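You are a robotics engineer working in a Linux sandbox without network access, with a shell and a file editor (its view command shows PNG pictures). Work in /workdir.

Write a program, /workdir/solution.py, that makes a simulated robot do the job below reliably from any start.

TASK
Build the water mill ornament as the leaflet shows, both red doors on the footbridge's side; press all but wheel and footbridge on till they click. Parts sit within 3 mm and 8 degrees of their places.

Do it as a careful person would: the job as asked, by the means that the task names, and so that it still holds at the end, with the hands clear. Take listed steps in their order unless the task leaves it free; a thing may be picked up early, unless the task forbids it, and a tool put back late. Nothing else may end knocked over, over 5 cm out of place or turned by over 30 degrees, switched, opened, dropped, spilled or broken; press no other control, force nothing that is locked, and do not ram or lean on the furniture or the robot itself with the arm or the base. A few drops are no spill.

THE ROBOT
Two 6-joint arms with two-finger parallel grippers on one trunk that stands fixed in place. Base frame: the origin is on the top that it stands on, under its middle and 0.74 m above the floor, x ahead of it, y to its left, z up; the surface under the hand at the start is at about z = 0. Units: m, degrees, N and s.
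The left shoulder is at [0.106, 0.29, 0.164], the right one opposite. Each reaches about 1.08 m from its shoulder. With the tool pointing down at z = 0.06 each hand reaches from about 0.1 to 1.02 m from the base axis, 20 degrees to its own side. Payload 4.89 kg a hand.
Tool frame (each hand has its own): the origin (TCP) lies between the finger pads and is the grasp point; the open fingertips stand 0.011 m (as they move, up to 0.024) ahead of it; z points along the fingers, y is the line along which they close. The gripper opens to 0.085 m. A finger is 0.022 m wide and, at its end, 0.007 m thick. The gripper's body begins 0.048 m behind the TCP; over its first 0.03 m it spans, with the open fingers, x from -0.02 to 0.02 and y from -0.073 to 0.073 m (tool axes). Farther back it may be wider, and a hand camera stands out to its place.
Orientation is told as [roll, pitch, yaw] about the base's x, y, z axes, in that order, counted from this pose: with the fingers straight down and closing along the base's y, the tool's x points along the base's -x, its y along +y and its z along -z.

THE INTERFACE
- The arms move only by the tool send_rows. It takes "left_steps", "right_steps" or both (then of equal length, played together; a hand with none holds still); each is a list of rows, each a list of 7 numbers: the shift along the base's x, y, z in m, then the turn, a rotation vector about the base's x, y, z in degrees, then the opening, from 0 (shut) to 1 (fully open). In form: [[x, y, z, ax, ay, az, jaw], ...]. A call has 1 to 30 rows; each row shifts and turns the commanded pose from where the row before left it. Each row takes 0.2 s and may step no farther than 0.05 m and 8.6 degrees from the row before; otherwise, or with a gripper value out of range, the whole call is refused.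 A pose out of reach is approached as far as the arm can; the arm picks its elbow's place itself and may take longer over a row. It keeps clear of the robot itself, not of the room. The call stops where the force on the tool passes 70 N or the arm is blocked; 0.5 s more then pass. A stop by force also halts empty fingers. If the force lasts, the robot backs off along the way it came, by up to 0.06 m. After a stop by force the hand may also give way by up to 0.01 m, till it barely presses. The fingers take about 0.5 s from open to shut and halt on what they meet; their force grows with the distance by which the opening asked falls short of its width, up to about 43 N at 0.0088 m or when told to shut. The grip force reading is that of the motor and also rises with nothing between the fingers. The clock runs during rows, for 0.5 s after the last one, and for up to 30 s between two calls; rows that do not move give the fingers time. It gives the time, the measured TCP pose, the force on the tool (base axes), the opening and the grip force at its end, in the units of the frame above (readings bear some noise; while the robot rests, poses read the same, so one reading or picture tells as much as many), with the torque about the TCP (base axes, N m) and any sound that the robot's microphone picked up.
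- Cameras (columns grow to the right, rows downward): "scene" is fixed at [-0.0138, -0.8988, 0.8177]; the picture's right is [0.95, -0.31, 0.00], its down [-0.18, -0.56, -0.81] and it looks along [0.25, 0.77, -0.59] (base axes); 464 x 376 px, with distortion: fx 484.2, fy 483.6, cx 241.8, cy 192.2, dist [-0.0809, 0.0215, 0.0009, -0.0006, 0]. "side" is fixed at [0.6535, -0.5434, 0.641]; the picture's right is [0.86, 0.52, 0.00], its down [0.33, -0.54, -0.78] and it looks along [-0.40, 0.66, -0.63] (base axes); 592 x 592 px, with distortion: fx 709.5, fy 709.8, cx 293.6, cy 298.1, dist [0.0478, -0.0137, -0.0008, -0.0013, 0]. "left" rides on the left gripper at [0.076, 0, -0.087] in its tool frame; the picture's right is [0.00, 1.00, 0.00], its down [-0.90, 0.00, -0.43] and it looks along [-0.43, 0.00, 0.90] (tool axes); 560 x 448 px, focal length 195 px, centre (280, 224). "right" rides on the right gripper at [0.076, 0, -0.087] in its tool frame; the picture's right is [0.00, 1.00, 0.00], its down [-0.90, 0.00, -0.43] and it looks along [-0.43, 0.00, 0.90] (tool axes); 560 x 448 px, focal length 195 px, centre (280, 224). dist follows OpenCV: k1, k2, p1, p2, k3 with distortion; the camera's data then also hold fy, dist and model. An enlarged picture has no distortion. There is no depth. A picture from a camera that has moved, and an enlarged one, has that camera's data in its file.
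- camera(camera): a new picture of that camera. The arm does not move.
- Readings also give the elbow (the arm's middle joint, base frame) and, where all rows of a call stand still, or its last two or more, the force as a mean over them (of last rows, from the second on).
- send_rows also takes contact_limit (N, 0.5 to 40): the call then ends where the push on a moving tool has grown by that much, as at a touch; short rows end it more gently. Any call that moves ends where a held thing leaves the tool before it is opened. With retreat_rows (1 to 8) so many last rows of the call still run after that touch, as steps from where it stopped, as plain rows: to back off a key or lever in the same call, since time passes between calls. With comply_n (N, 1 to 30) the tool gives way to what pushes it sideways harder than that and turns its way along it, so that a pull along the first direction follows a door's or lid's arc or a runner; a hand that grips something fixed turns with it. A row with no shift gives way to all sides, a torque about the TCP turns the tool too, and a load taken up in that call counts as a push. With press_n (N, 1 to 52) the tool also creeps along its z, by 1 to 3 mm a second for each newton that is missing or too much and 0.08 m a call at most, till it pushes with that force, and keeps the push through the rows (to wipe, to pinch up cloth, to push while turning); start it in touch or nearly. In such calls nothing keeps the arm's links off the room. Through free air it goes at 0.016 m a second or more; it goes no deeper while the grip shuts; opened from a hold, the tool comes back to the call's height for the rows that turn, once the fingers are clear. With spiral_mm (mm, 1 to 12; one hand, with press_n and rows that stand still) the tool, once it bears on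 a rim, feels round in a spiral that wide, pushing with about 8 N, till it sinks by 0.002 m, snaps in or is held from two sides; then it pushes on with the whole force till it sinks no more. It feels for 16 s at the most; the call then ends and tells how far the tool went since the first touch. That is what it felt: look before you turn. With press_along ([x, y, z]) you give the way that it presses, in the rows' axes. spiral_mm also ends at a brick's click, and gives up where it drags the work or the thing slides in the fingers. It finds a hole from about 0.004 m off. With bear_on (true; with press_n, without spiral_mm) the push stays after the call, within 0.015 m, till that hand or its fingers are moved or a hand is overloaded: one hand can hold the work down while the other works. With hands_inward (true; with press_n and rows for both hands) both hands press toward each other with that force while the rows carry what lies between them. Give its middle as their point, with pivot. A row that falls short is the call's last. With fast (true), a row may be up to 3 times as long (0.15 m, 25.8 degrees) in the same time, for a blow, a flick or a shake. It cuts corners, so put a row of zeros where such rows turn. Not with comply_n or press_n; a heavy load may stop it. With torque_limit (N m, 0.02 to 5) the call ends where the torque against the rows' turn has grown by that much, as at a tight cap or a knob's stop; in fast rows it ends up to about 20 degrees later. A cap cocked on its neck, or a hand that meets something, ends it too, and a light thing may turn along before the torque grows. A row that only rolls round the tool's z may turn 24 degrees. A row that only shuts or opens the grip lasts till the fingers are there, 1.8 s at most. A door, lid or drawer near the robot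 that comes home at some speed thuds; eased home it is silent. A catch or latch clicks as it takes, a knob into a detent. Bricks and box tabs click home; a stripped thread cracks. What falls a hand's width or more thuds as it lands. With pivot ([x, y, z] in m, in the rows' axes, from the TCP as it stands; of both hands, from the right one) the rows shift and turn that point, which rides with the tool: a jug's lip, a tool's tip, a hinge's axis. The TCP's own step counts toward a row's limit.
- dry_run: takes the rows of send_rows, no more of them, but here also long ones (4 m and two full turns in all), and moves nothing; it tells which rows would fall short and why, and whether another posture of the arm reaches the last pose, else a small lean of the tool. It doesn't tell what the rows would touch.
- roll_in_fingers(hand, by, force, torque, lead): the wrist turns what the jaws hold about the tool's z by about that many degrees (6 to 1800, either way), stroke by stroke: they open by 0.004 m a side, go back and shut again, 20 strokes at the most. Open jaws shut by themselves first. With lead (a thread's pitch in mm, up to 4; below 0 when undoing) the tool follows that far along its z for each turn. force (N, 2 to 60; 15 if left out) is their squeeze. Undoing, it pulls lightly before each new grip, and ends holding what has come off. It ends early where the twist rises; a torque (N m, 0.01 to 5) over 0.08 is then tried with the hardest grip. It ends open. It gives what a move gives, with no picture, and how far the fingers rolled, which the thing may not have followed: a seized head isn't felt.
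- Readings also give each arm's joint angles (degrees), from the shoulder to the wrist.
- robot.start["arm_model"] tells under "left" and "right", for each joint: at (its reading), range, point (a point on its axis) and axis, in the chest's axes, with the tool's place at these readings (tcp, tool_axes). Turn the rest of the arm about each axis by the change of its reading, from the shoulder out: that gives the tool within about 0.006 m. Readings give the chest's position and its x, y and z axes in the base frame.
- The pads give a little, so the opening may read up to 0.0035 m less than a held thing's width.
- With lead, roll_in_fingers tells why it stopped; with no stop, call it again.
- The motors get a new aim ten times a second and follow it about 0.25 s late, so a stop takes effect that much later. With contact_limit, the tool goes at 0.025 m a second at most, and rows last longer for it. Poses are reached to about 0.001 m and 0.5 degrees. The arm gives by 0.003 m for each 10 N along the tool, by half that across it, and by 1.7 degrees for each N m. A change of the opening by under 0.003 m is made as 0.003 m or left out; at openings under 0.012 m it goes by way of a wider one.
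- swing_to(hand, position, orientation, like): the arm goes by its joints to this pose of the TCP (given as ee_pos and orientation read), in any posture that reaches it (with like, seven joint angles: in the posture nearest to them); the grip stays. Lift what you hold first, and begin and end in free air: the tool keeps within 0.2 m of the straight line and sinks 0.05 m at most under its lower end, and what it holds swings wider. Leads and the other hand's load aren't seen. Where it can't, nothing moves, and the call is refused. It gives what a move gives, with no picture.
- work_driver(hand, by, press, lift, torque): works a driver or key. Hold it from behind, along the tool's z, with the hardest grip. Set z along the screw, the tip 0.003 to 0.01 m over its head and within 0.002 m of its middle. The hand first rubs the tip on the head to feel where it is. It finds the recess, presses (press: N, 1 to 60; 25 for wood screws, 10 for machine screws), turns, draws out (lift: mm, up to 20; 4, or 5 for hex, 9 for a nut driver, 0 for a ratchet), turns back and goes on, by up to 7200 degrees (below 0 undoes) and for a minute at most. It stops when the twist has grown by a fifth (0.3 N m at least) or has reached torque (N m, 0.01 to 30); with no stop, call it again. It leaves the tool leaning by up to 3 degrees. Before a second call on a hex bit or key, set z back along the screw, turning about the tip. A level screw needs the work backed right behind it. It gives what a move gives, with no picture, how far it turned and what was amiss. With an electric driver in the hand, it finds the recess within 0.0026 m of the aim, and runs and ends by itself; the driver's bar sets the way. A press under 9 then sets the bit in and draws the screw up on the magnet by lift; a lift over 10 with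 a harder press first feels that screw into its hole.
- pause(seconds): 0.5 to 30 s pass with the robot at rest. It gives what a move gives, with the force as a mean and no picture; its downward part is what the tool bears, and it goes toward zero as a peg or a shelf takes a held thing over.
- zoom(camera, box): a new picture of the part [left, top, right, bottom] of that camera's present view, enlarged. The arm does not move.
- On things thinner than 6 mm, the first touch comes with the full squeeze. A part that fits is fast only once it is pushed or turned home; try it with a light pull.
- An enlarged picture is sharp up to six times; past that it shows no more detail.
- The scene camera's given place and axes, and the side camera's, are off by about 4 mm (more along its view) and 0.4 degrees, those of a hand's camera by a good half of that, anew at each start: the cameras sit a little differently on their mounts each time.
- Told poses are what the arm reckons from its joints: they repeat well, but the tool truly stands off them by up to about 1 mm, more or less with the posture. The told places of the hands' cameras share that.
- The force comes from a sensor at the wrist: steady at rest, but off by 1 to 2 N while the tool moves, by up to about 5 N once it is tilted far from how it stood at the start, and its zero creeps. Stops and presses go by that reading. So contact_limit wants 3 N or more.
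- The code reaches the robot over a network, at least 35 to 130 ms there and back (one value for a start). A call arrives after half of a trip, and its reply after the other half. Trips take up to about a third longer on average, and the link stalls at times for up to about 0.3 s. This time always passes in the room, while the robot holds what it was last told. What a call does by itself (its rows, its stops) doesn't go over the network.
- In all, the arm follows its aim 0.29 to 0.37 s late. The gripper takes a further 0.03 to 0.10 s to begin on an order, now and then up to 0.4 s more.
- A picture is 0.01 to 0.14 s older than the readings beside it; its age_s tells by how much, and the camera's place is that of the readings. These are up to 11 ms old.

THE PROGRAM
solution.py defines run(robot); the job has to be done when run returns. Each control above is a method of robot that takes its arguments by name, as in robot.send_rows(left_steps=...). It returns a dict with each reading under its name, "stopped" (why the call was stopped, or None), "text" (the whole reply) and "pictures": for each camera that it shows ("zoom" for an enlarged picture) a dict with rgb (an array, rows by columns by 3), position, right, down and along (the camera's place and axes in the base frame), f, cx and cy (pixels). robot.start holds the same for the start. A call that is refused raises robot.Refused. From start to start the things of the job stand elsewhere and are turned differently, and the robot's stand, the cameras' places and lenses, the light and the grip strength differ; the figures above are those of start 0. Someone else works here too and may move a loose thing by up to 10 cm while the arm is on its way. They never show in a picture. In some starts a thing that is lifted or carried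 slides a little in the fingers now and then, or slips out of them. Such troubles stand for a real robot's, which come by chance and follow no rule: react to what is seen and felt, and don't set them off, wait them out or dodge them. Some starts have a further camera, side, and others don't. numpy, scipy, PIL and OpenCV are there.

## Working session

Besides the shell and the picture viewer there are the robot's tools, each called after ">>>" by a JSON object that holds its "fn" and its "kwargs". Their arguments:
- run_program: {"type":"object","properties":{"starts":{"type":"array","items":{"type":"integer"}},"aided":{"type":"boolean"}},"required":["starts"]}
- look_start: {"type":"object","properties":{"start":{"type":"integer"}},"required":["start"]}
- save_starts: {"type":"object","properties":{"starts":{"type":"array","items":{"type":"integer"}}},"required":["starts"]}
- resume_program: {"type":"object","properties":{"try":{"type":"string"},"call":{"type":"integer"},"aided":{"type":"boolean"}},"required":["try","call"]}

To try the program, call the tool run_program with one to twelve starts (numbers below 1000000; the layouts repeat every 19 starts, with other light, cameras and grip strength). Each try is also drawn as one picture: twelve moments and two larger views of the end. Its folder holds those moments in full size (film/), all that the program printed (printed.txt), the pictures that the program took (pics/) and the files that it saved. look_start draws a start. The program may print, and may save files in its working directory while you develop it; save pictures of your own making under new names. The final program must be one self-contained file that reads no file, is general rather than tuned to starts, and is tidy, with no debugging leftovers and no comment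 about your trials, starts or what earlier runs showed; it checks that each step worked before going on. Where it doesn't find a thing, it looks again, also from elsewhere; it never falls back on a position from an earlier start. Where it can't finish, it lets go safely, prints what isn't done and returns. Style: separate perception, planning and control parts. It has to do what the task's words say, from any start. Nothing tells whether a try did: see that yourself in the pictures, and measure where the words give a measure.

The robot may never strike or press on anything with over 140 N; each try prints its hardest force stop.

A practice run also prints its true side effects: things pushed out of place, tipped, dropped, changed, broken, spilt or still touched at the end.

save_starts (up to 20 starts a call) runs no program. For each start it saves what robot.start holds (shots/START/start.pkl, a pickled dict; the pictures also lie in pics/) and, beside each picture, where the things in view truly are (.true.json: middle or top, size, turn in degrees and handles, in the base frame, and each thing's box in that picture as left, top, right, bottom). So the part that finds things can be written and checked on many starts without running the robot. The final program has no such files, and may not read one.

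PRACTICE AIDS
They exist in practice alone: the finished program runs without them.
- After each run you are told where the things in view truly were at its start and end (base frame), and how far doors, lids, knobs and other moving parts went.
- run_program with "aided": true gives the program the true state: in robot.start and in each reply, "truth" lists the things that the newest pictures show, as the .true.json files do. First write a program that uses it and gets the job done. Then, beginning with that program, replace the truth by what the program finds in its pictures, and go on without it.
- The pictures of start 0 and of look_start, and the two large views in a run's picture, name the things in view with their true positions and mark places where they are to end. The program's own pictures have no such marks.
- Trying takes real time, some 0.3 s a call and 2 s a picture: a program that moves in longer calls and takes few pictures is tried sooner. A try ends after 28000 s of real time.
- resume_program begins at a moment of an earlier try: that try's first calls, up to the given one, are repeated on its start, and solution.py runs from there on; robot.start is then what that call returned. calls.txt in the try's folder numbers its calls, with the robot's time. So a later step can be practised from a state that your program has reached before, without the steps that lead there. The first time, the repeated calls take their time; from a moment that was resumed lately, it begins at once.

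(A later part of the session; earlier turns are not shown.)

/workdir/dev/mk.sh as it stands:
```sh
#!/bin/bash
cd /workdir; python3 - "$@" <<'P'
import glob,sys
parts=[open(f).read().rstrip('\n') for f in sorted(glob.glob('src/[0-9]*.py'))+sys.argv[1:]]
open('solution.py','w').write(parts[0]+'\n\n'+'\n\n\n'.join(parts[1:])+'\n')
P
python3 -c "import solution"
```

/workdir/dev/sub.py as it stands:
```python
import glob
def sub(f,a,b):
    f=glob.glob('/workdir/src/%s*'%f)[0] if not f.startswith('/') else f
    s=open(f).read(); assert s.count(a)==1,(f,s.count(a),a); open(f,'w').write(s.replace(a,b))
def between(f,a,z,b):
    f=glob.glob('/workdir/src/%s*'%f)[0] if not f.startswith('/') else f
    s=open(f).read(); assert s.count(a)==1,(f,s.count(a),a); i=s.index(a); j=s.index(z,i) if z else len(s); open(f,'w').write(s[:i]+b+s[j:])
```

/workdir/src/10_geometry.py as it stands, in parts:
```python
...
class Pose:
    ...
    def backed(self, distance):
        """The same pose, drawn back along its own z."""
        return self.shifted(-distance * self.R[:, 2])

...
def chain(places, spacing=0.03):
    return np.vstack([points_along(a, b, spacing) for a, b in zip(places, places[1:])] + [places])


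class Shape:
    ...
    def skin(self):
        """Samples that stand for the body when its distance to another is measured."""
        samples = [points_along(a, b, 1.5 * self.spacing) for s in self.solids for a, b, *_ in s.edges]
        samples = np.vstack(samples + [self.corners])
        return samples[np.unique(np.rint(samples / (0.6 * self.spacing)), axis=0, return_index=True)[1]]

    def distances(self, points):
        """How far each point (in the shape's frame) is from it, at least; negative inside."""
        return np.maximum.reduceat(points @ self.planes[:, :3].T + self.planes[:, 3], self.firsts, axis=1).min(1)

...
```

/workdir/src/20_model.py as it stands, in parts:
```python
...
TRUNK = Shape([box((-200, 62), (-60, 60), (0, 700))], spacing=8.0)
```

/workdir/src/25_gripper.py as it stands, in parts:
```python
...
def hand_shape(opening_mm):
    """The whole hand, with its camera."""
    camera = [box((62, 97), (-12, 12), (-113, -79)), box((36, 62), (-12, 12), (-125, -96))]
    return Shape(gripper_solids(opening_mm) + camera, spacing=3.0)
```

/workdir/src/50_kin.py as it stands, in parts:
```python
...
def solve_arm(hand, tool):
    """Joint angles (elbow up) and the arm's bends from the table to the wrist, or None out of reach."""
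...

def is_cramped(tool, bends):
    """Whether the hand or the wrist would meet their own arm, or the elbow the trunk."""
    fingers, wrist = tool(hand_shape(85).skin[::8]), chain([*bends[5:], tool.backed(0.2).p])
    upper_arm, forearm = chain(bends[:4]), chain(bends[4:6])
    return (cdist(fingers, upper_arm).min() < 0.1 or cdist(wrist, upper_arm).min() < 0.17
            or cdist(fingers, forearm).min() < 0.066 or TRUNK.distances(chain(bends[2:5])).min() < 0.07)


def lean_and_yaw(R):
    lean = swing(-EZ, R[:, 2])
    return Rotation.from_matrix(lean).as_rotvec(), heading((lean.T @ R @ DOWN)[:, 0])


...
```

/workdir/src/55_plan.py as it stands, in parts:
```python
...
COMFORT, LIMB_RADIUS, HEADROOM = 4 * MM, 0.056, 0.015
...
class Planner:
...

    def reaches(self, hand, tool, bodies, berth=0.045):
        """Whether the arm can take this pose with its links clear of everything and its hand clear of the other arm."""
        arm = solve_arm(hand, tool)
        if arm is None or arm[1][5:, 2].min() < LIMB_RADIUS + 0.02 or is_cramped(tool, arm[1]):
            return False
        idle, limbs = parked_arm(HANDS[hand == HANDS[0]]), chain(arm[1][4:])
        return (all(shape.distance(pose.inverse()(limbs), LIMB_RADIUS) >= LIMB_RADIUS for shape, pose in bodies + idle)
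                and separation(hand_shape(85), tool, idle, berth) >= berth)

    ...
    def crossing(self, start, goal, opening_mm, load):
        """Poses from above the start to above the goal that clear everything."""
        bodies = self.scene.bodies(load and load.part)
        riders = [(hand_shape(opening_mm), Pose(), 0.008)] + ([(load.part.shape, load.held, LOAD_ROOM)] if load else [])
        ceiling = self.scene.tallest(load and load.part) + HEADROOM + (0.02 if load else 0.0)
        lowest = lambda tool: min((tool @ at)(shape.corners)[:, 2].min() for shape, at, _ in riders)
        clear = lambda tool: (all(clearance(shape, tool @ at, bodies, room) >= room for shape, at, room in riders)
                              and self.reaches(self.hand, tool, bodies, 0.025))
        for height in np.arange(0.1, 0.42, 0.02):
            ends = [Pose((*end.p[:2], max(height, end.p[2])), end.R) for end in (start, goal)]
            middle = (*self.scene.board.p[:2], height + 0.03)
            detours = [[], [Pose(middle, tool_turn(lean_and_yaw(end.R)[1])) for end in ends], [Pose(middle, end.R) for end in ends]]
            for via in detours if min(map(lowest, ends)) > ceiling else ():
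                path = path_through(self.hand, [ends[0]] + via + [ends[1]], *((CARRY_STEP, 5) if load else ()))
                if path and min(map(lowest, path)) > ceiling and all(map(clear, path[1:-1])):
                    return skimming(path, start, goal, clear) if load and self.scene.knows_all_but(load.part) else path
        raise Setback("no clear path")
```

```bash
cd /workdir/dev && cat > e.py <<'E'
from sub import *
between('50','def is_cramped(','def lean_and_yaw','''def elbow_room(tool, bends):
    """The room to spare before the hand or the wrist would meet their own arm, or the elbow the trunk."""
    fingers, wrist = tool(hand_shape(85).skin[::8]), chain([*bends[5:], tool.backed(0.2).p])
    upper_arm, forearm = chain(bends[:4]), chain(bends[4:6], 0.015)
    return min(cdist(fingers, upper_arm).min() - 0.1, cdist(wrist, upper_arm).min() - 0.17,
               cdist(fingers, forearm).min() - 0.065, TRUNK.distances(chain(bends[2:5])).min() - 0.07)


''')
sub('55','''    def reaches(self, hand, tool, bodies, berth=0.045):
        """Whether the arm can take this pose with its links clear of everything and its hand clear of the other arm."""
        arm = solve_arm(hand, tool)
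        if arm is None or arm[1][5:, 2].min() < LIMB_RADIUS + 0.02 or is_cramped(tool, arm[1]):
''','''    def reaches(self, hand, tool, bodies, in_passing=False):
        """Whether the arm can take this pose with its links clear of everything and its hand clear of the other arm."""
        arm, (spare, berth) = solve_arm(hand, tool), (-0.003, 0.025) if in_passing else (0.001, 0.045)
        if arm is None or arm[1][5:, 2].min() < LIMB_RADIUS + 0.02 or elbow_room(tool, arm[1]) < spare:
''')
sub('55','self.reaches(self.hand, tool, bodies, 0.025))','self.reaches(self.hand, tool, bodies, in_passing=True))')
E
python3 e.py; OMP_NUM_THREADS=1 timeout 550 python3 p1.py 25 | cut -c1-600; cd ..; bash dev/mk.sh dev/log.py; rm -f log.txt; rm -rf old/src_040; cp -r src old/src_040
```

```text
25 bas(1.2 7/0) d50/7 air(7.0 30/60) air(1.6 0/0) whe(1.1 0/0) sto(4.0 15/15) tim(1.3 0/0) roo(1.5 0/0) chi(6.5 43/45) chi(1.6 0/0) hold:roo r 1.5 w52 press 7 hold:chi r 1.6 w14 press 0 foo(1.5 0/0) gre(8.4 38/60) gre(4.5 15/15) press:r7 red(8.5 38/60) red(4.1 15/15) 57s
```

>>> {"fn": "run_program", "kwargs": {"starts": [100,105,107,117,118,104,106,108,111,112], "aided": true}}

```text
start 100: the program ran to its end; ended at 1820 s after 896 calls; force stops 0; side effects: wm green is still touched; picture: runs/040_start100/film.png
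truly, at the start (base frame, m): ornament rock base middle [0.276, -0.041, 0.038], turned 0.0 degrees; mill wheel middle [0.3, -0.25, 0.047], turned -90.0 degrees; footbridge middle [0.373, -0.197, 0.019], turned 79.0 degrees; air stone middle [0.501, -0.001, 0.016], turned -138.0 degrees; stone mill storey middle [0.49, 0.179, 0.032], turned -74.0 degrees; timbered mill storey middle [0.346, 0.094, 0.029], turned 8.0 degrees; mill roof middle [0.467, 0.07, 0.03], turned -117.0 degrees; chimney pot middle [0.506, -0.059, 0.016], turned -97.0 degrees; green plastic plant middle [0.461, -0.021, 0.015], turned 110.0 degrees; red plastic plant middle [0.459, -0.25, 0.015], turned -106.0 degrees; water mill leaflet middle [0.65, -0.054, 0.133], turned -90.0 degrees; orange towel middle [0.439, 0.419, 0.022], its own corners [[0.529, 0.431, 0.003], [0.446, 0.52, 0.003], [0.354, 0.53, 0.022], [0.358, 0.291, 0.005]], 30% lying open; blue project board middle [0.37, -0.05, 0.005], turned -90.0 degrees; wooden wheel rest middle [0.3, -0.25, 0.031], turned -90.0 degrees
truly, at the end (base frame, m): ornament rock base middle [0.424, -0.309, 0.476], turned 29.0 degrees; mill wheel middle [0.45, -0.288, 0.448], turned 29.0 degrees; footbridge middle [0.426, -0.347, 0.439], turned -152.0 degrees; air stone middle [0.431, -0.282, 0.405], turned -93.0 degrees; stone mill storey middle [0.432, -0.292, 0.509], turned 31.0 degrees; timbered mill storey middle [0.469, -0.292, 0.513], turned 27.0 degrees; mill roof middle [0.403, 0.027, 0.031], turned -94.0 degrees; chimney pot middle [0.426, 0.042, 0.02], turned 63.0 degrees; green plastic plant middle [0.449, -0.311, 0.581], turned 112.0 degrees; red plastic plant middle [0.459, -0.25, 0.015], turned -106.0 degrees
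The air stone is on.
The wheel is on.
The stone storey is on.
The timbered storey is on.
The roof is on.
The chimney pot is on.
Setback: the footbridge slipped from the fingers.
The footbridge is on.
Setback: something is in the way.
Setback: the base is not in sight.
Setback: the base is not in sight.
Setback: the base is not in sight.
Setback: the base is not in sight.
Setback: the base is not in sight.
Setback: the base is not in sight.
Setback: the base is not in sight.
Setback: the base is not in sight.
Setback: the base is not in sight.
Not done: green plant, red plant.

start 105: the program ran to its end; ended at 1797 s after 886 calls; force stops 1, the hardest at 70 N; side effects: none; picture: runs/040_start105/film.png
truly, at the start (base frame, m): ornament rock base middle [0.164, -0.011, 0.037], turned 82.0 degrees; mill wheel middle [0.25, -0.2, 0.047], turned -90.0 degrees; footbridge middle [0.319, -0.062, 0.019], turned 163.0 degrees; air stone middle [0.429, -0.088, 0.016], turned 102.0 degrees; stone mill storey middle [0.349, 0.28, 0.032], turned 156.0 degrees; timbered mill storey middle [0.284, 0.208, 0.029], turned 92.0 degrees; mill roof middle [0.434, 0.109, 0.03], turned -63.0 degrees; chimney pot middle [0.423, 0.038, 0.016], turned 127.0 degrees; green plastic plant middle [0.462, -0.151, 0.014], turned 32.0 degrees; red plastic plant middle [0.449, -0.031, 0.015], turned 16.0 degrees; water mill leaflet middle [0.59, -0.016, 0.133], turned -89.0 degrees; blue project board middle [0.32, 0.0, 0.005], turned -90.0 degrees; wooden wheel rest middle [0.25, -0.2, 0.031], turned -90.0 degrees; orange towel middle [0.389, 0.469, 0.022], its own corners [[0.479, 0.48, 0.003], [0.396, 0.569, 0.003], [0.305, 0.58, 0.022], [0.308, 0.341,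 0.005]], 30% lying open
truly, at the end (base frame, m): ornament rock base middle [0.227, -0.011, 0.038], turned 82.0 degrees; mill wheel middle [0.213, 0.022, 0.061], turned -98.0 degrees; footbridge middle [0.272, 0.018, 0.037], turned 82.0 degrees; air stone middle [0.215, 0.065, 0.038], turned 75.0 degrees; stone mill storey middle [0.203, -0.039, 0.05], turned 82.0 degrees; timbered mill storey middle [0.203, -0.039, 0.087], turned 82.0 degrees; mill roof middle [0.203, -0.039, 0.122], turned 82.0 degrees; chimney pot middle [0.201, -0.055, 0.147], turned 65.0 degrees; green plastic plant middle [0.209, -0.11, 0.066], turned 80.0 degrees; red plastic plant middle [0.257, 0.089, 0.066], turned 81.0 degrees
The air stone is on.
The wheel is on.
The stone storey is on.
The timbered storey is on.
The roof is on.
The chimney pot is on.
Setback: the left hand did not get there: stopped in row 6 (left hand): the held thing left the tool; the commanded pose is now the measured one.
Setback: the footbridge was not caught.
The footbridge is on.
Setback: the green plant is no longer where it was.
The green plant is on.
Setback: the right hand did not get there: stopped in row 13 (right hand): the held thing left the tool; the commanded pose is now the measured one.
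The red plant is on.
The wheel is on.
The footbridge is on.
The water mill is built.

start 107: the program ran to its end; ended at 1718 s after 857 calls; force stops 0; side effects: none; picture: runs/040_start107/film.png
truly, at the start (base frame, m): ornament rock base middle [0.212, 0.03, 0.038], turned -93.0 degrees; mill wheel middle [0.181, -0.168, 0.047], turned -93.0 degrees; footbridge middle [0.375, -0.001, 0.019], turned -64.0 degrees; air stone middle [0.3, 0.013, 0.016], turned 90.0 degrees; stone mill storey middle [0.116, 0.239, 0.029], turned 21.0 degrees; timbered mill storey middle [0.307, 0.241, 0.029], turned -9.0 degrees; mill roof middle [0.365, 0.142, 0.03], turned 6.0 degrees; chimney pot middle [0.249, 0.198, 0.016], turned -133.0 degrees; green plastic plant middle [0.376, -0.071, 0.015], turned -128.0 degrees; red plastic plant middle [0.332, -0.18, 0.015], turned -7.0 degrees; water mill leaflet middle [0.535, 0.05, 0.133], turned -90.0 degrees; orange towel middle [0.339, 0.519, 0.022], its own corners [[0.429, 0.53, 0.003], [0.346, 0.619, 0.003], [0.255, 0.63, 0.022], [0.258, 0.391, 0.005]], 30% lying open; blue project board middle [0.262, 0.028, 0.005], turned -93.0 degrees; wooden wheel rest middle [0.181, -0.168, 0.031], turned -93.0 degrees
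truly, at the end (base frame, m): ornament rock base middle [0.213, 0.03, 0.038], turned -93.0 degrees; mill wheel middle [0.23, -0.003, 0.061], turned -93.0 degrees; footbridge middle [0.169, -0.003, 0.037], turned -93.0 degrees; air stone middle [0.232, -0.045, 0.038], turned -52.0 degrees; stone mill storey middle [0.234, 0.059, 0.05], turned -93.0 degrees; timbered mill storey middle [0.234, 0.059, 0.087], turned -93.0 degrees; mill roof middle [0.234, 0.059, 0.122], turned -93.0 degrees; chimney pot middle [0.235, 0.075, 0.147], turned -120.0 degrees; green plastic plant middle [0.222, 0.13, 0.066], turned -92.0 degrees; red plastic plant middle [0.192, -0.072, 0.066], turned 85.0 degrees
The air stone is on.
The wheel is on.
The stone storey is on.
The timbered storey is on.
The roof is on.
The chimney pot is on.
The footbridge is on.
The green plant is on.
The red plant is on.
The wheel is on.
The footbridge is on.
The water mill is built.

start 117: the program ran to its end; ended at 3282 s after 1229 calls; force stops 0; side effects: none; picture: runs/040_start117/film.png
truly, at the start (base frame, m): ornament rock base middle [0.202, -0.015, 0.038], turned -4.0 degrees; mill wheel middle [0.24, -0.253, 0.047], turned -90.0 degrees; footbridge middle [0.38, -0.268, 0.019], turned -154.0 degrees; air stone middle [0.351, -0.154, 0.016], turned 93.0 degrees; stone mill storey middle [0.167, 0.148, 0.032], turned -69.0 degrees; timbered mill storey middle [0.348, 0.139, 0.029], turned 60.0 degrees; mill roof middle [0.386, 0.044, 0.03], turned 8.0 degrees; chimney pot middle [0.431, 0.15, 0.016], turned -178.0 degrees; green plastic plant middle [0.455, 0.041, 0.012], turned 124.0 degrees; red plastic plant middle [0.391, -0.091, 0.015], turned 12.0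 degrees; water mill leaflet middle [0.588, -0.085, 0.133], turned -90.0 degrees; orange towel middle [0.389, 0.419, 0.022], its own corners [[0.479, 0.431, 0.003], [0.396, 0.52, 0.003], [0.304, 0.53, 0.022], [0.308, 0.291, 0.005]], 30% lying open; blue project board middle [0.31, -0.053, 0.005], turned -90.0 degrees
truly, at the end (base frame, m): ornament rock base middle [0.211, -0.034, 0.038], turned -74.0 degrees; mill wheel middle [0.239, -0.059, 0.061], turned -74.0 degrees; footbridge middle [0.181, -0.079, 0.037], turned -74.0 degrees; air stone middle [0.254, -0.097, 0.038], turned 47.0 degrees; stone mill storey middle [0.221, 0.001, 0.05], turned -74.0 degrees; timbered mill storey middle [0.221, 0.001, 0.087], turned -75.0 degrees; mill roof middle [0.221, 0.001, 0.122], turned -74.0 degrees; chimney pot middle [0.217, 0.017, 0.147], turned 85.0 degrees; green plastic plant middle [0.233, 0.051, 0.033], turned 109.0 degrees; red plastic plant middle [0.391, -0.091, 0.015], turned 12.0 degrees
The air stone is on.
The wheel is on.
The stone storey is on.
The timbered storey is on.
The roof is on.
The chimney pot is on.
The footbridge is on.
Setback: the green plant is not as it seemed.
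Setback: no way to take the green plant.
Setback: no way to take the green plant.
Setback: the green plant is not as it seemed.
Setback: no way to take the green plant.
Setback: the green plant is not as it seemed.
Setback: the green plant is not as it seemed.
Setback: the green plant is not as it seemed.
Setback: the green plant is not as it seemed.
Setback: the green plant is not as it seemed.
Not done: green plant, red plant.

start 118: the program ran to its end; ended at 1797 s after 865 calls; force stops 0; side effects: none; picture: runs/040_start118/film.png
truly, at the start (base frame, m): ornament rock base middle [0.265, 0.017, 0.038], turned -159.0 degrees; mill wheel middle [0.287, -0.207, 0.047], turned -92.0 degrees; footbridge middle [0.503, -0.017, 0.019], turned -89.0 degrees; air stone middle [0.477, 0.128, 0.016], turned 156.0 degrees; stone mill storey middle [0.32, 0.235, 0.032], turned -103.0 degrees; timbered mill storey middle [0.408, 0.186, 0.029], turned -80.0 degrees; mill roof middle [0.489, 0.192, 0.03], turned 96.0 degrees; chimney pot middle [0.473, -0.142, 0.016], turned 112.0 degrees; green plastic plant middle [0.353, -0.212, 0.015], turned 27.0 degrees; red plastic plant middle [0.457, -0.223, 0.015], turned -173.0 degrees; water mill leaflet middle [0.635, 0.0, 0.133], turned -90.0 degrees; orange towel middle [0.439, 0.469, 0.022], its own corners [[0.529, 0.48, 0.003], [0.446, 0.569, 0.003], [0.355, 0.58, 0.022], [0.358, 0.341, 0.005]], 30% lying open; blue project board middle [0.364, -0.01, 0.005], turned -92.0 degrees; wooden wheel rest middle [0.287, -0.207, 0.031], turned -92.0 degrees
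truly, at the end (base frame, m): ornament rock base middle [0.264, 0.017, 0.038], turned -89.0 degrees; mill wheel middle [0.284, -0.014, 0.061], turned -90.0 degrees; footbridge middle [0.224, -0.018, 0.037], turned 91.0 degrees; air stone middle [0.288, -0.056, 0.038], turned 61.0 degrees; stone mill storey middle [0.283, 0.048, 0.05], turned -89.0 degrees; timbered mill storey middle [0.283, 0.048, 0.087], turned -89.0 degrees; mill roof middle [0.283, 0.048, 0.122], turned -89.0 degrees; chimney pot middle [0.283, 0.064, 0.147], turned 109.0 degrees; green plastic plant middle [0.266, 0.117, 0.066], turned -88.0 degrees; red plastic plant middle [0.251, -0.086, 0.066], turned 91.0 degrees
The air stone is on.
The wheel is on.
The stone storey is on.
The timbered storey is on.
The roof is on.
Setback: the chimney pot was not caught.
The chimney pot is on.
Setback: the footbridge was not caught.
Setback: the footbridge was not caught.
The footbridge is on.
The green plant is on.
The red plant is on.
The wheel is on.
The footbridge is on.
The water mill is built.

start 104: the program ran to its end; ended at 1897 s after 941 calls; force stops 1, the hardest at 70 N; side effects: none; picture: runs/040_start104/film.png
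truly, at the start (base frame, m): ornament rock base middle [0.25, -0.034, 0.038], turned -63.0 degrees; mill wheel middle [0.289, -0.244, 0.047], turned -91.0 degrees; footbridge middle [0.427, -0.257, 0.019], turned 11.0 degrees; air stone middle [0.42, -0.042, 0.016], turned 122.0 degrees; stone mill storey middle [0.24, 0.172, 0.032], turned 138.0 degrees; timbered mill storey middle [0.376, 0.155, 0.029], turned -91.0 degrees; mill roof middle [0.48, 0.086, 0.03], turned -160.0 degrees; chimney pot middle [0.484, -0.022, 0.016], turned 162.0 degrees; green plastic plant middle [0.499, -0.249, 0.013], turned 135.0 degrees; red plastic plant middle [0.417, -0.183, 0.015], turned 159.0 degrees; water mill leaflet middle [0.637, -0.056, 0.133], turned -91.0 degrees; orange towel middle [0.439, 0.419, 0.022], its own corners [[0.529, 0.431, 0.003], [0.446, 0.52, 0.003], [0.354, 0.53, 0.022], [0.358, 0.291, 0.005]], 30% lying open; blue project board middle [0.362, -0.045, 0.005], turned -91.0 degrees; wooden wheel rest middle [0.289, -0.244, 0.031], turned -91.0 degrees
truly, at the end (base frame, m): ornament rock base middle [0.251, -0.034, 0.038], turned -83.0 degrees; mill wheel middle [0.274, -0.063, 0.061], turned -83.0 degrees; footbridge middle [0.216, -0.073, 0.037], turned -83.0 degrees; air stone middle [0.283, -0.103, 0.038], turned -98.0 degrees; stone mill storey middle [0.266, -0.001, 0.05], turned -83.0 degrees; timbered mill storey middle [0.266, -0.001, 0.087], turned -83.0 degrees; mill roof middle [0.266, -0.001, 0.122], turned -83.0 degrees; chimney pot middle [0.264, 0.015, 0.147], turned -123.0 degrees; green plastic plant middle [0.241, 0.067, 0.066], turned 99.0 degrees; red plastic plant middle [0.25, -0.138, 0.066], turned -83.0 degrees
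Setback: the left hand did not get there: stopped in row 25 (left hand): the held thing left the tool; the commanded pose is now the measured one.
The air stone is on.
The wheel is on.
The stone storey is on.
The timbered storey is on.
The roof is on.
Setback: the chimney pot does not go onto its seat.
Setback: the left hand did not get there: stopped in row 16 (left hand): the held thing left the tool; the commanded pose is now the measured one.
The chimney pot is on.
The footbridge is on.
The green plant is on.
Setback: the left hand did not get there: stopped in row 30 (left hand): the held thing left the tool; the commanded pose is now the measured one.
The red plant is on.
The wheel is on.
The footbridge is on.
The water mill is built.

start 106: the program ran to its end; ended at 1585 s after 775 calls; force stops 0; side effects: none; picture: runs/040_start106/film.png
truly, at the start (base frame, m): ornament rock base middle [0.294, 0.121, 0.038], turned 2.0 degrees; mill wheel middle [0.25, -0.15, 0.047], turned -90.0 degrees; footbridge middle [0.438, -0.132, 0.019], turned -77.0 degrees; air stone middle [0.456, -0.074, 0.016], turned 113.0 degrees; stone mill storey middle [0.201, 0.235, 0.032], turned -173.0 degrees; timbered mill storey middle [0.301, 0.257, 0.029], turned -90.0 degrees; mill roof middle [0.411, 0.266, 0.03], turned -29.0 degrees; chimney pot middle [0.38, 0.012, 0.016], turned 162.0 degrees; green plastic plant middle [0.451, 0.021, 0.013], turned -62.0 degrees; red plastic plant middle [0.375, -0.082, 0.015], turned 20.0 degrees; water mill leaflet middle [0.585, 0.05, 0.133], turned -90.0 degrees; blue project board middle [0.32, 0.05, 0.005], turned -90.0 degrees; orange towel middle [0.389, 0.519, 0.022], its own corners [[0.479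, 0.53, 0.003], [0.396, 0.619, 0.003], [0.305, 0.63, 0.022], [0.308, 0.391, 0.005]], 30% lying open; wooden wheel rest middle [0.25, -0.15, 0.031], turned -90.0 degrees
truly, at the end (base frame, m): ornament rock base middle [0.294, 0.121, 0.038], turned 2.0 degrees; mill wheel middle [0.325, 0.141, 0.061], turned -178.0 degrees; footbridge middle [0.33, 0.08, 0.037], turned 2.0 degrees; air stone middle [0.367, 0.146, 0.038], turned 118.0 degrees; stone mill storey middle [0.263, 0.139, 0.05], turned 2.0 degrees; timbered mill storey middle [0.263, 0.139, 0.087], turned 2.0 degrees; mill roof middle [0.263, 0.139, 0.122], turned 1.0 degrees; chimney pot middle [0.247, 0.139, 0.147], turned 60.0 degrees; green plastic plant middle [0.194, 0.121, 0.066], turned 2.0 degrees; red plastic plant middle [0.398, 0.109, 0.066], turned 2.0 degrees
The air stone is on.
The wheel is on.
The stone storey is on.
The timbered storey is on.
The roof is on.
The chimney pot is on.
The footbridge is on.
The green plant is on.
The red plant is on.
The wheel is on.
The footbridge is on.
The water mill is built.

start 108: the program ran to its end; ended at 1731 s after 867 calls; force stops 0; side effects: none; picture: runs/040_start108/film.png
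truly, at the start (base frame, m): ornament rock base middle [0.279, -0.025, 0.038], turned 175.0 degrees; mill wheel middle [0.293, -0.178, 0.047], turned -91.0 degrees; footbridge middle [0.392, -0.185, 0.019], turned -91.0 degrees; air stone middle [0.501, -0.001, 0.016], turned 110.0 degrees; stone mill storey middle [0.287, 0.303, 0.032], turned -152.0 degrees; timbered mill storey middle [0.488, 0.21, 0.029], turned -161.0 degrees; mill roof middle [0.393, 0.213, 0.03], turned 13.0 degrees; chimney pot middle [0.491, -0.203, 0.016], turned -122.0 degrees; green plastic plant middle [0.397, 0.097, 0.015], turned -41.0 degrees; red plastic plant middle [0.484, 0.054, 0.015], turned -6.0 degrees; water mill leaflet middle [0.648, 0.007, 0.133], turned -90.0 degrees; orange towel middle [0.439, 0.469, 0.022], its own corners [[0.529, 0.48, 0.003], [0.446, 0.569, 0.003], [0.355, 0.58, 0.022], [0.358, 0.341, 0.005]], 30% lying open; blue project board middle [0.366, 0.02, 0.005], turned -91.0 degrees; wooden wheel rest middle [0.293, -0.178, 0.031], turned -91.0 degrees
truly, at the end (base frame, m): ornament rock base middle [0.312, -0.055, 0.038], turned 143.0 degrees; mill wheel middle [0.276, -0.05, 0.061], turned -37.0 degrees; footbridge middle [0.309, -0.002, 0.037], turned 142.0 degrees; air stone middle [0.24, -0.029, 0.038], turned -47.0 degrees; stone mill storey middle [0.325, -0.089, 0.05], turned 143.0 degrees; timbered mill storey middle [0.325, -0.089, 0.087], turned 143.0 degrees; mill roof middle [0.325, -0.089, 0.122], turned 142.0 degrees; chimney pot middle [0.338, -0.099, 0.147], turned 52.0 degrees; green plastic plant middle [0.391, -0.118, 0.066], turned -31.0 degrees; red plastic plant middle [0.239, 0.019, 0.066], turned -36.0 degrees
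Setback: the roof has been moved.
The air stone is on.
The wheel is on.
The stone storey is on.
Setback: the timbered storey slipped from the fingers.
Setback: the left hand did not get there: stopped in row 7 (left hand): the held thing left the tool; the commanded pose is now the measured one.
The timbered storey is on.
The roof is on.
The chimney pot is on.
The footbridge is on.
Setback: the green plant is no longer where it was.
The green plant is on.
Setback: the left hand did not get there: stopped in row 6 (left hand): the held thing left the tool; the commanded pose is now the measured one.
The red plant is on.
The wheel is on.
The footbridge is on.
The water mill is built.

start 111: the program ran to its end; ended at 881 s after 452 calls; force stops 0; side effects: none; picture: runs/040_start111/film.png
truly, at the start (base frame, m): ornament rock base middle [0.216, -0.036, 0.038], turned -104.0 degrees; mill wheel middle [0.291, -0.258, 0.047], turned -90.0 degrees; footbridge middle [0.368, -0.239, 0.019], turned 126.0 degrees; air stone middle [0.412, -0.122, 0.016], turned 147.0 degrees; stone mill storey middle [0.303, 0.175, 0.032], turned -180.0 degrees; timbered mill storey middle [0.369, 0.142, 0.029], turned -90.0 degrees; mill roof middle [0.451, 0.036, 0.03], turned 51.0 degrees; chimney pot middle [0.421, 0.134, 0.016], turned 93.0 degrees; green plastic plant middle [0.4, -0.182, 0.015], turned 14.0 degrees; red plastic plant middle [0.489, -0.134, 0.012], turned -106.0 degrees; wooden wheel rest middle [0.291, -0.258, 0.031], turned -90.0 degrees; water mill leaflet middle [0.625, -0.057, 0.133], turned -90.0 degrees; orange towel middle [0.439, 0.419, 0.022], its own corners [[0.529, 0.431, 0.003], [0.446, 0.52, 0.003], [0.354, 0.53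, 0.022], [0.358, 0.291, 0.005]], 30% lying open; blue project board middle [0.36, -0.058, 0.005], turned -90.0 degrees
truly, at the end (base frame, m): ornament rock base middle [0.247, -0.037, 0.038], turned -84.0 degrees; mill wheel middle [0.269, -0.066, 0.061], turned -84.0 degrees; footbridge middle [0.368, -0.239, 0.019], turned 126.0 degrees; air stone middle [0.277, -0.107, 0.038], turned -138.0 degrees; stone mill storey middle [0.263, -0.004, 0.05], turned -84.0 degrees; timbered mill storey middle [0.263, -0.004, 0.087], turned -85.0 degrees; mill roof middle [0.263, -0.004, 0.122], turned -84.0 degrees; chimney pot middle [0.419, -0.036, 0.02], turned -136.0 degrees; green plastic plant middle [0.4, -0.182, 0.015], turned 14.0 degrees; red plastic plant middle [0.489, -0.134, 0.012], turned -106.0 degrees
The air stone is on.
The wheel is on.
Setback: the right hand did not get there: stopped in row 11 (right hand): the held thing left the tool; the commanded pose is now the measured one.
The stone storey is on.
The timbered storey is on.
The roof is on.
Setback: the chimney pot sits badly in the fingers.
Setback: nowhere to put the chimney pot down.
Setback: nowhere to put the chimney pot down.
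Setback: nowhere to put the chimney pot down.
Setback: nowhere to put the chimney pot down.
Setback: nowhere to put the chimney pot down.
Setback: nowhere to put the chimney pot down.
Setback: nowhere to put the chimney pot down.
Setback: nowhere to put the chimney pot down.
Setback: nowhere to put the chimney pot down.
Not done: chimney pot, footbridge, green plant, red plant.

start 112: the program ran to its end; ended at 1659 s after 823 calls; force stops 0; side effects: none; picture: runs/040_start112/film.png
truly, at the start (base frame, m): ornament rock base middle [0.257, 0.069, 0.038], turned 175.0 degrees; mill wheel middle [0.286, -0.134, 0.047], turned -91.0 degrees; footbridge middle [0.49, -0.028, 0.019], turned 99.0 degrees; air stone middle [0.426, 0.082, 0.016], turned -158.0 degrees; stone mill storey middle [0.286, 0.318, 0.032], turned -177.0 degrees; timbered mill storey middle [0.364, 0.22, 0.029], turned 101.0 degrees; mill roof middle [0.459, 0.254, 0.03], turned -88.0 degrees; chimney pot middle [0.47, 0.141, 0.016], turned -110.0 degrees; green plastic plant middle [0.392, -0.141, 0.015], turned 36.0 degrees; red plastic plant middle [0.474, 0.082, 0.015], turned -148.0 degrees; water mill leaflet middle [0.629, 0.092, 0.133], turned -91.0 degrees; blue project board middle [0.359, 0.065, 0.005], turned -91.0 degrees; orange towel middle [0.439, 0.519, 0.022], its own corners [[0.529, 0.53, 0.003], [0.446, 0.619, 0.003], [0.355, 0.63, 0.022], [0.358, 0.391, 0.005]], 30% lying open; wooden wheel rest middle [0.286, -0.134, 0.031], turned -91.0 degrees
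truly, at the end (base frame, m): ornament rock base middle [0.257, 0.066, 0.038], turned 85.0 degrees; mill wheel middle [0.241, 0.099, 0.061], turned -95.0 degrees; footbridge middle [0.301, 0.097, 0.037], turned 85.0 degrees; air stone middle [0.24, 0.141, 0.038], turned -79.0 degrees; stone mill storey middle [0.235, 0.037, 0.05], turned 84.0 degrees; timbered mill storey middle [0.235, 0.037, 0.087], turned 84.0 degrees; mill roof middle [0.235, 0.037, 0.122], turned 84.0 degrees; chimney pot middle [0.233, 0.021, 0.148], turned -68.0 degrees; green plastic plant middle [0.244, -0.033, 0.066], turned 85.0 degrees; red plastic plant middle [0.281, 0.167, 0.066], turned -96.0 degrees
The air stone is on.
The wheel is on.
The stone storey is on.
The timbered storey is on.
The roof is on.
The chimney pot is on.
Setback: the left hand did not get there: stopped in row 19 (left hand): the held thing left the tool; the commanded pose is now the measured one.
Setback: the footbridge slipped from the fingers.
The footbridge is on.
Setback: the green plant is no longer where it was.
Setback: the green plant is no longer where it was.
Setback: the green plant is no longer where it was.
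Setback: the green plant is no longer where it was.
Setback: the green plant is no longer where it was.
Setback: the green plant is no longer where it was.
The green plant is on.
The red plant is on.
The wheel is on.
The footbridge is on.
The water mill is built.
```

```bash
cd /workdir; L(){ grep -v "feel False\|revise  \|trim" runs/$1/log.txt | cut -c1-190; }; L 040_start100 | awk '/MOVE green/{f=1} f' | head -48; grep -c pop runs/040_*/log.txt
```

```text
651/1326 MOVE green plant right cost 1.5 lean 0/13 w19 gap5.0 tip [ 0.28 -2.92  9.39] to [425.9 -60.1 20.7|97.9 -7.4 141.5]
656/1343 #93 pinpoint green plant d[-0.3 -0.2 -0.0|0.0 -0.0 0.7] sh0.30 ag0.85 T-err[-0.3 -0.8  0.4] tilt97 yaw110.0 0.1s
660/1352    shut 0.0187 40.5 F [-1.1  0.   1. ]
666/1374 #94 place_in_hand green plant d[0.0 0.0 0.0|0.0 0.0 0.0] sh0.09 ag0.83 T-err[-0.3 -0.  -0.2] tilt97 yaw143.0 0.1s
673/1385    feel True off [ 0.4  -0.58  3.31] F [-0.3  0.2  0. ] 0.001
684/1407 #95 identify green plant n2 [423.8 -58.8 20.7|97.8 -2.5 139.7] sure=True d[-2.1 1.3 -0.0|-3.1 -3.9 -1.7] sh0.33 ag0.78 T-err[ 0.2 -0.8  0.4] tilt98 yaw143.0 4.5s
684/1407 MOVE green plant right cost 8.4 lean 38/60 w19 gap5.0 tip [-0.09 -2.   12.46] to [449.5 -29.2 9.0|0.0 0.0 180.0]
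689/1423 #96 pinpoint green plant d[0.5 -0.5 -0.0|0.0 0.0 1.6] sh0.48 ag0.82 T-err[-0.2 -0.7  0.4] tilt98 yaw143.0 0.0s
693/1432    shut 0.0187 41.0 F [-1.4 -1.  -0.5]
697/1441 #97 place_in_hand green plant d[0.2 1.2 -4.9|-0.6 -0.4 -0.5] sh0.36 ag0.83 T-err[-0.5  1.7 -4.3] tilt1 yaw170.0 0.2s
712/1469 #98 identify green plant n2 [448.4 -31.0 9.0|0.0 -0.0 178.6] sure=True d[-1.1 -1.9 0.0|-0.0 0.0 -1.4] sh0.09 ag0.71 T-err[-1.1  0.   0. ] tilt0 yaw169.0 4.8s
712/1469 MOVE green plant right cost 4.0 lean 15/15 w19 gap5.0 tip [-2.39  0.    7.81] to [242.3 55.6 27.0|0.0 0.0 118.9]
717/1486 #99 pinpoint green plant d[0.3 -0.3 -0.0|-0.0 -0.0 0.0] sh0.41 ag0.51 T-err[-0.8 -0.3  0. ] tilt0 yaw169.0 0.0s
721/1495    shut 0.0187 40.6 F [-1.2  0.   0.3]
726/1508 #100 place_in_hand green plant d[0.0 0.0 0.0|0.0 0.0 0.0] sh0.13 ag0.71 T-err[-0.7 -0.6 -0.6] tilt0 yaw109.0 0.1s
727/1508 #101 pinpoint base d[0.6 0.1 -0.0|-0.0 -0.0 0.4] sh0.16 ag0.27 T-err[ 3.6  1.4 -0. ] tilt0 yaw-70.0 0.2s
734/1520    feel True off [0.74 0.46 4.2 ] F [-0.4 -0.5  0.8] 0.001
744/1538 #102 identify green plant n2 [242.1 55.7 27.0|-0.0 -0.0 116.5] sure=True d[-0.2 0.3 0.0|0.0 0.0 -2.8] sh0.06 ag0.82 T-err[-1.1  0.1 -1. ] tilt0 yaw109.0 5.3s
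744/1538    seated True d[-0.2 0.3 0.0|0.0 -0.1 177.2]
744/1538    seated True d[-0.2 0.3 0.0|0.0 -0.1 177.2]
744/1538 PRESS green plant 6 4 misfit [0.35 2.78]
748/1551 #103 pinpoint green plant d[1.0 -0.5 0.0|-0.0 -0.0 -0.0] sh0.17 ag0.78 T-err[-0.1 -0.4 -1. ] tilt0 yaw109.0 0.0s
752/1560    feel True off [0.   0.56 4.18] F [-1.5  0.3  1.7] 0.001
756/1566    ! ['heard: snap']
759/1571    press (8, 12, 16, 21, 27, 35, 45, 52)  n6 d[0.4 -2.3 -14.5|-1.2 0.4 0.3] F [-0.5 -0.3  0.7]
760/1572    feel True off [  3.03  -9.11 -69.35] F [-1.4  0.2 -2.6] 
760/1572 SETBACK something is in the way @ reach < withdraw < press_home < g < click_in
761/1576    ! ['heard: thud']
765/1576 #104 revise base:moved None T[0.384, -0.063, 0.258] 0.1s
765/1576 #105 revise air stone:None T[0.388, -0.047, 0.183] wheel:None T[0.409, -0.047, 0.226] stone storey:None T[0.394, -0.041, 0.288] timbered storey:None T[0.431, -0.042, 0.289] roof:Non
770/1589 #106 revise base:None T[0.383, 0.106, 0.257] 0.1s
770/1589 #107 revise air stone:None T[0.387, 0.121, 0.182] wheel:None T[0.408, 0.122, 0.225] stone storey:None T[0.394, 0.129, 0.287] timbered storey:None T[0.431, 0.128, 0.288] roof:None T[
775/1603 #108 revise base:None T[0.385, -0.234, 0.259] 0.0s
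775/1603 #109 revise air stone:None T[0.389, -0.219, 0.184] wheel:None T[0.41, -0.218, 0.226] stone storey:None T[0.395, -0.212, 0.288] timbered storey:None T[0.432, -0.213, 0.29] roof:None 
775/1603 SETBACK the base is not in sight @ __missing__ < inspect < take_step < build < run
780/1623 #113 revise base:None T[0.386, -0.063, 0.258] 0.1s
780/1623 #114 revise air stone:None T[0.391, -0.048, 0.183] wheel:None T[0.411, -0.047, 0.226] stone storey:None T[0.396, -0.041, 0.288] timbered storey:None T[0.433, -0.041, 0.29] roof:None
785/1642 #115 revise base:None T[0.386, 0.105, 0.258] 0.0s
785/1642 #116 revise air stone:None T[0.391, 0.121, 0.183] wheel:None T[0.411, 0.121, 0.226] stone storey:None T[0.396, 0.128, 0.288] timbered storey:None T[0.433, 0.127, 0.29] roof:None T[0
790/1646 #117 revise base:None T[0.386, -0.235, 0.258] 0.1s
790/1646 #118 revise air stone:None T[0.391, -0.22, 0.183] wheel:None T[0.411, -0.219, 0.226] stone storey:None T[0.396, -0.212, 0.288] timbered storey:None T[0.433, -0.213, 0.29] roof:None 
790/1646 SETBACK the base is not in sight @ __missing__ < inspect < take_step < build < run
795/1658 #122 revise base:None T[0.386, -0.065, 0.257] 0.1s
795/1658 #123 revise air stone:None T[0.39, -0.05, 0.182] wheel:None T[0.411, -0.049, 0.225] stone storey:None T[0.396, -0.042, 0.287] timbered storey:None T[0.433, -0.043, 0.289] roof:None 
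800/1669 #124 revise base:None T[0.386, 0.107, 0.258] 0.0s
800/1669 #125 revise air stone:None T[0.391, 0.122, 0.183] wheel:None T[0.411, 0.123, 0.225] stone storey:None T[0.396, 0.129, 0.287] timbered storey:None T[0.432, 0.129, 0.289] roof:None T[
805/1674 #126 revise base:None T[0.386, -0.234, 0.258] 0.1s
805/1674 #127 revise air stone:None T[0.391, -0.218, 0.183] wheel:None T[0.411, -0.218, 0.226] stone storey:None T[0.396, -0.211, 0.288] timbered storey:None T[0.433, -0.212, 0.29] roof:None
runs/040_start100/log.txt:2
runs/040_start104/log.txt:3
runs/040_start105/log.txt:0
runs/040_start106/log.txt:0
runs/040_start107/log.txt:0
runs/040_start108/log.txt:0
runs/040_start111/log.txt:0
runs/040_start112/log.txt:0
runs/040_start117/log.txt:0
runs/040_start118/log.txt:0
```

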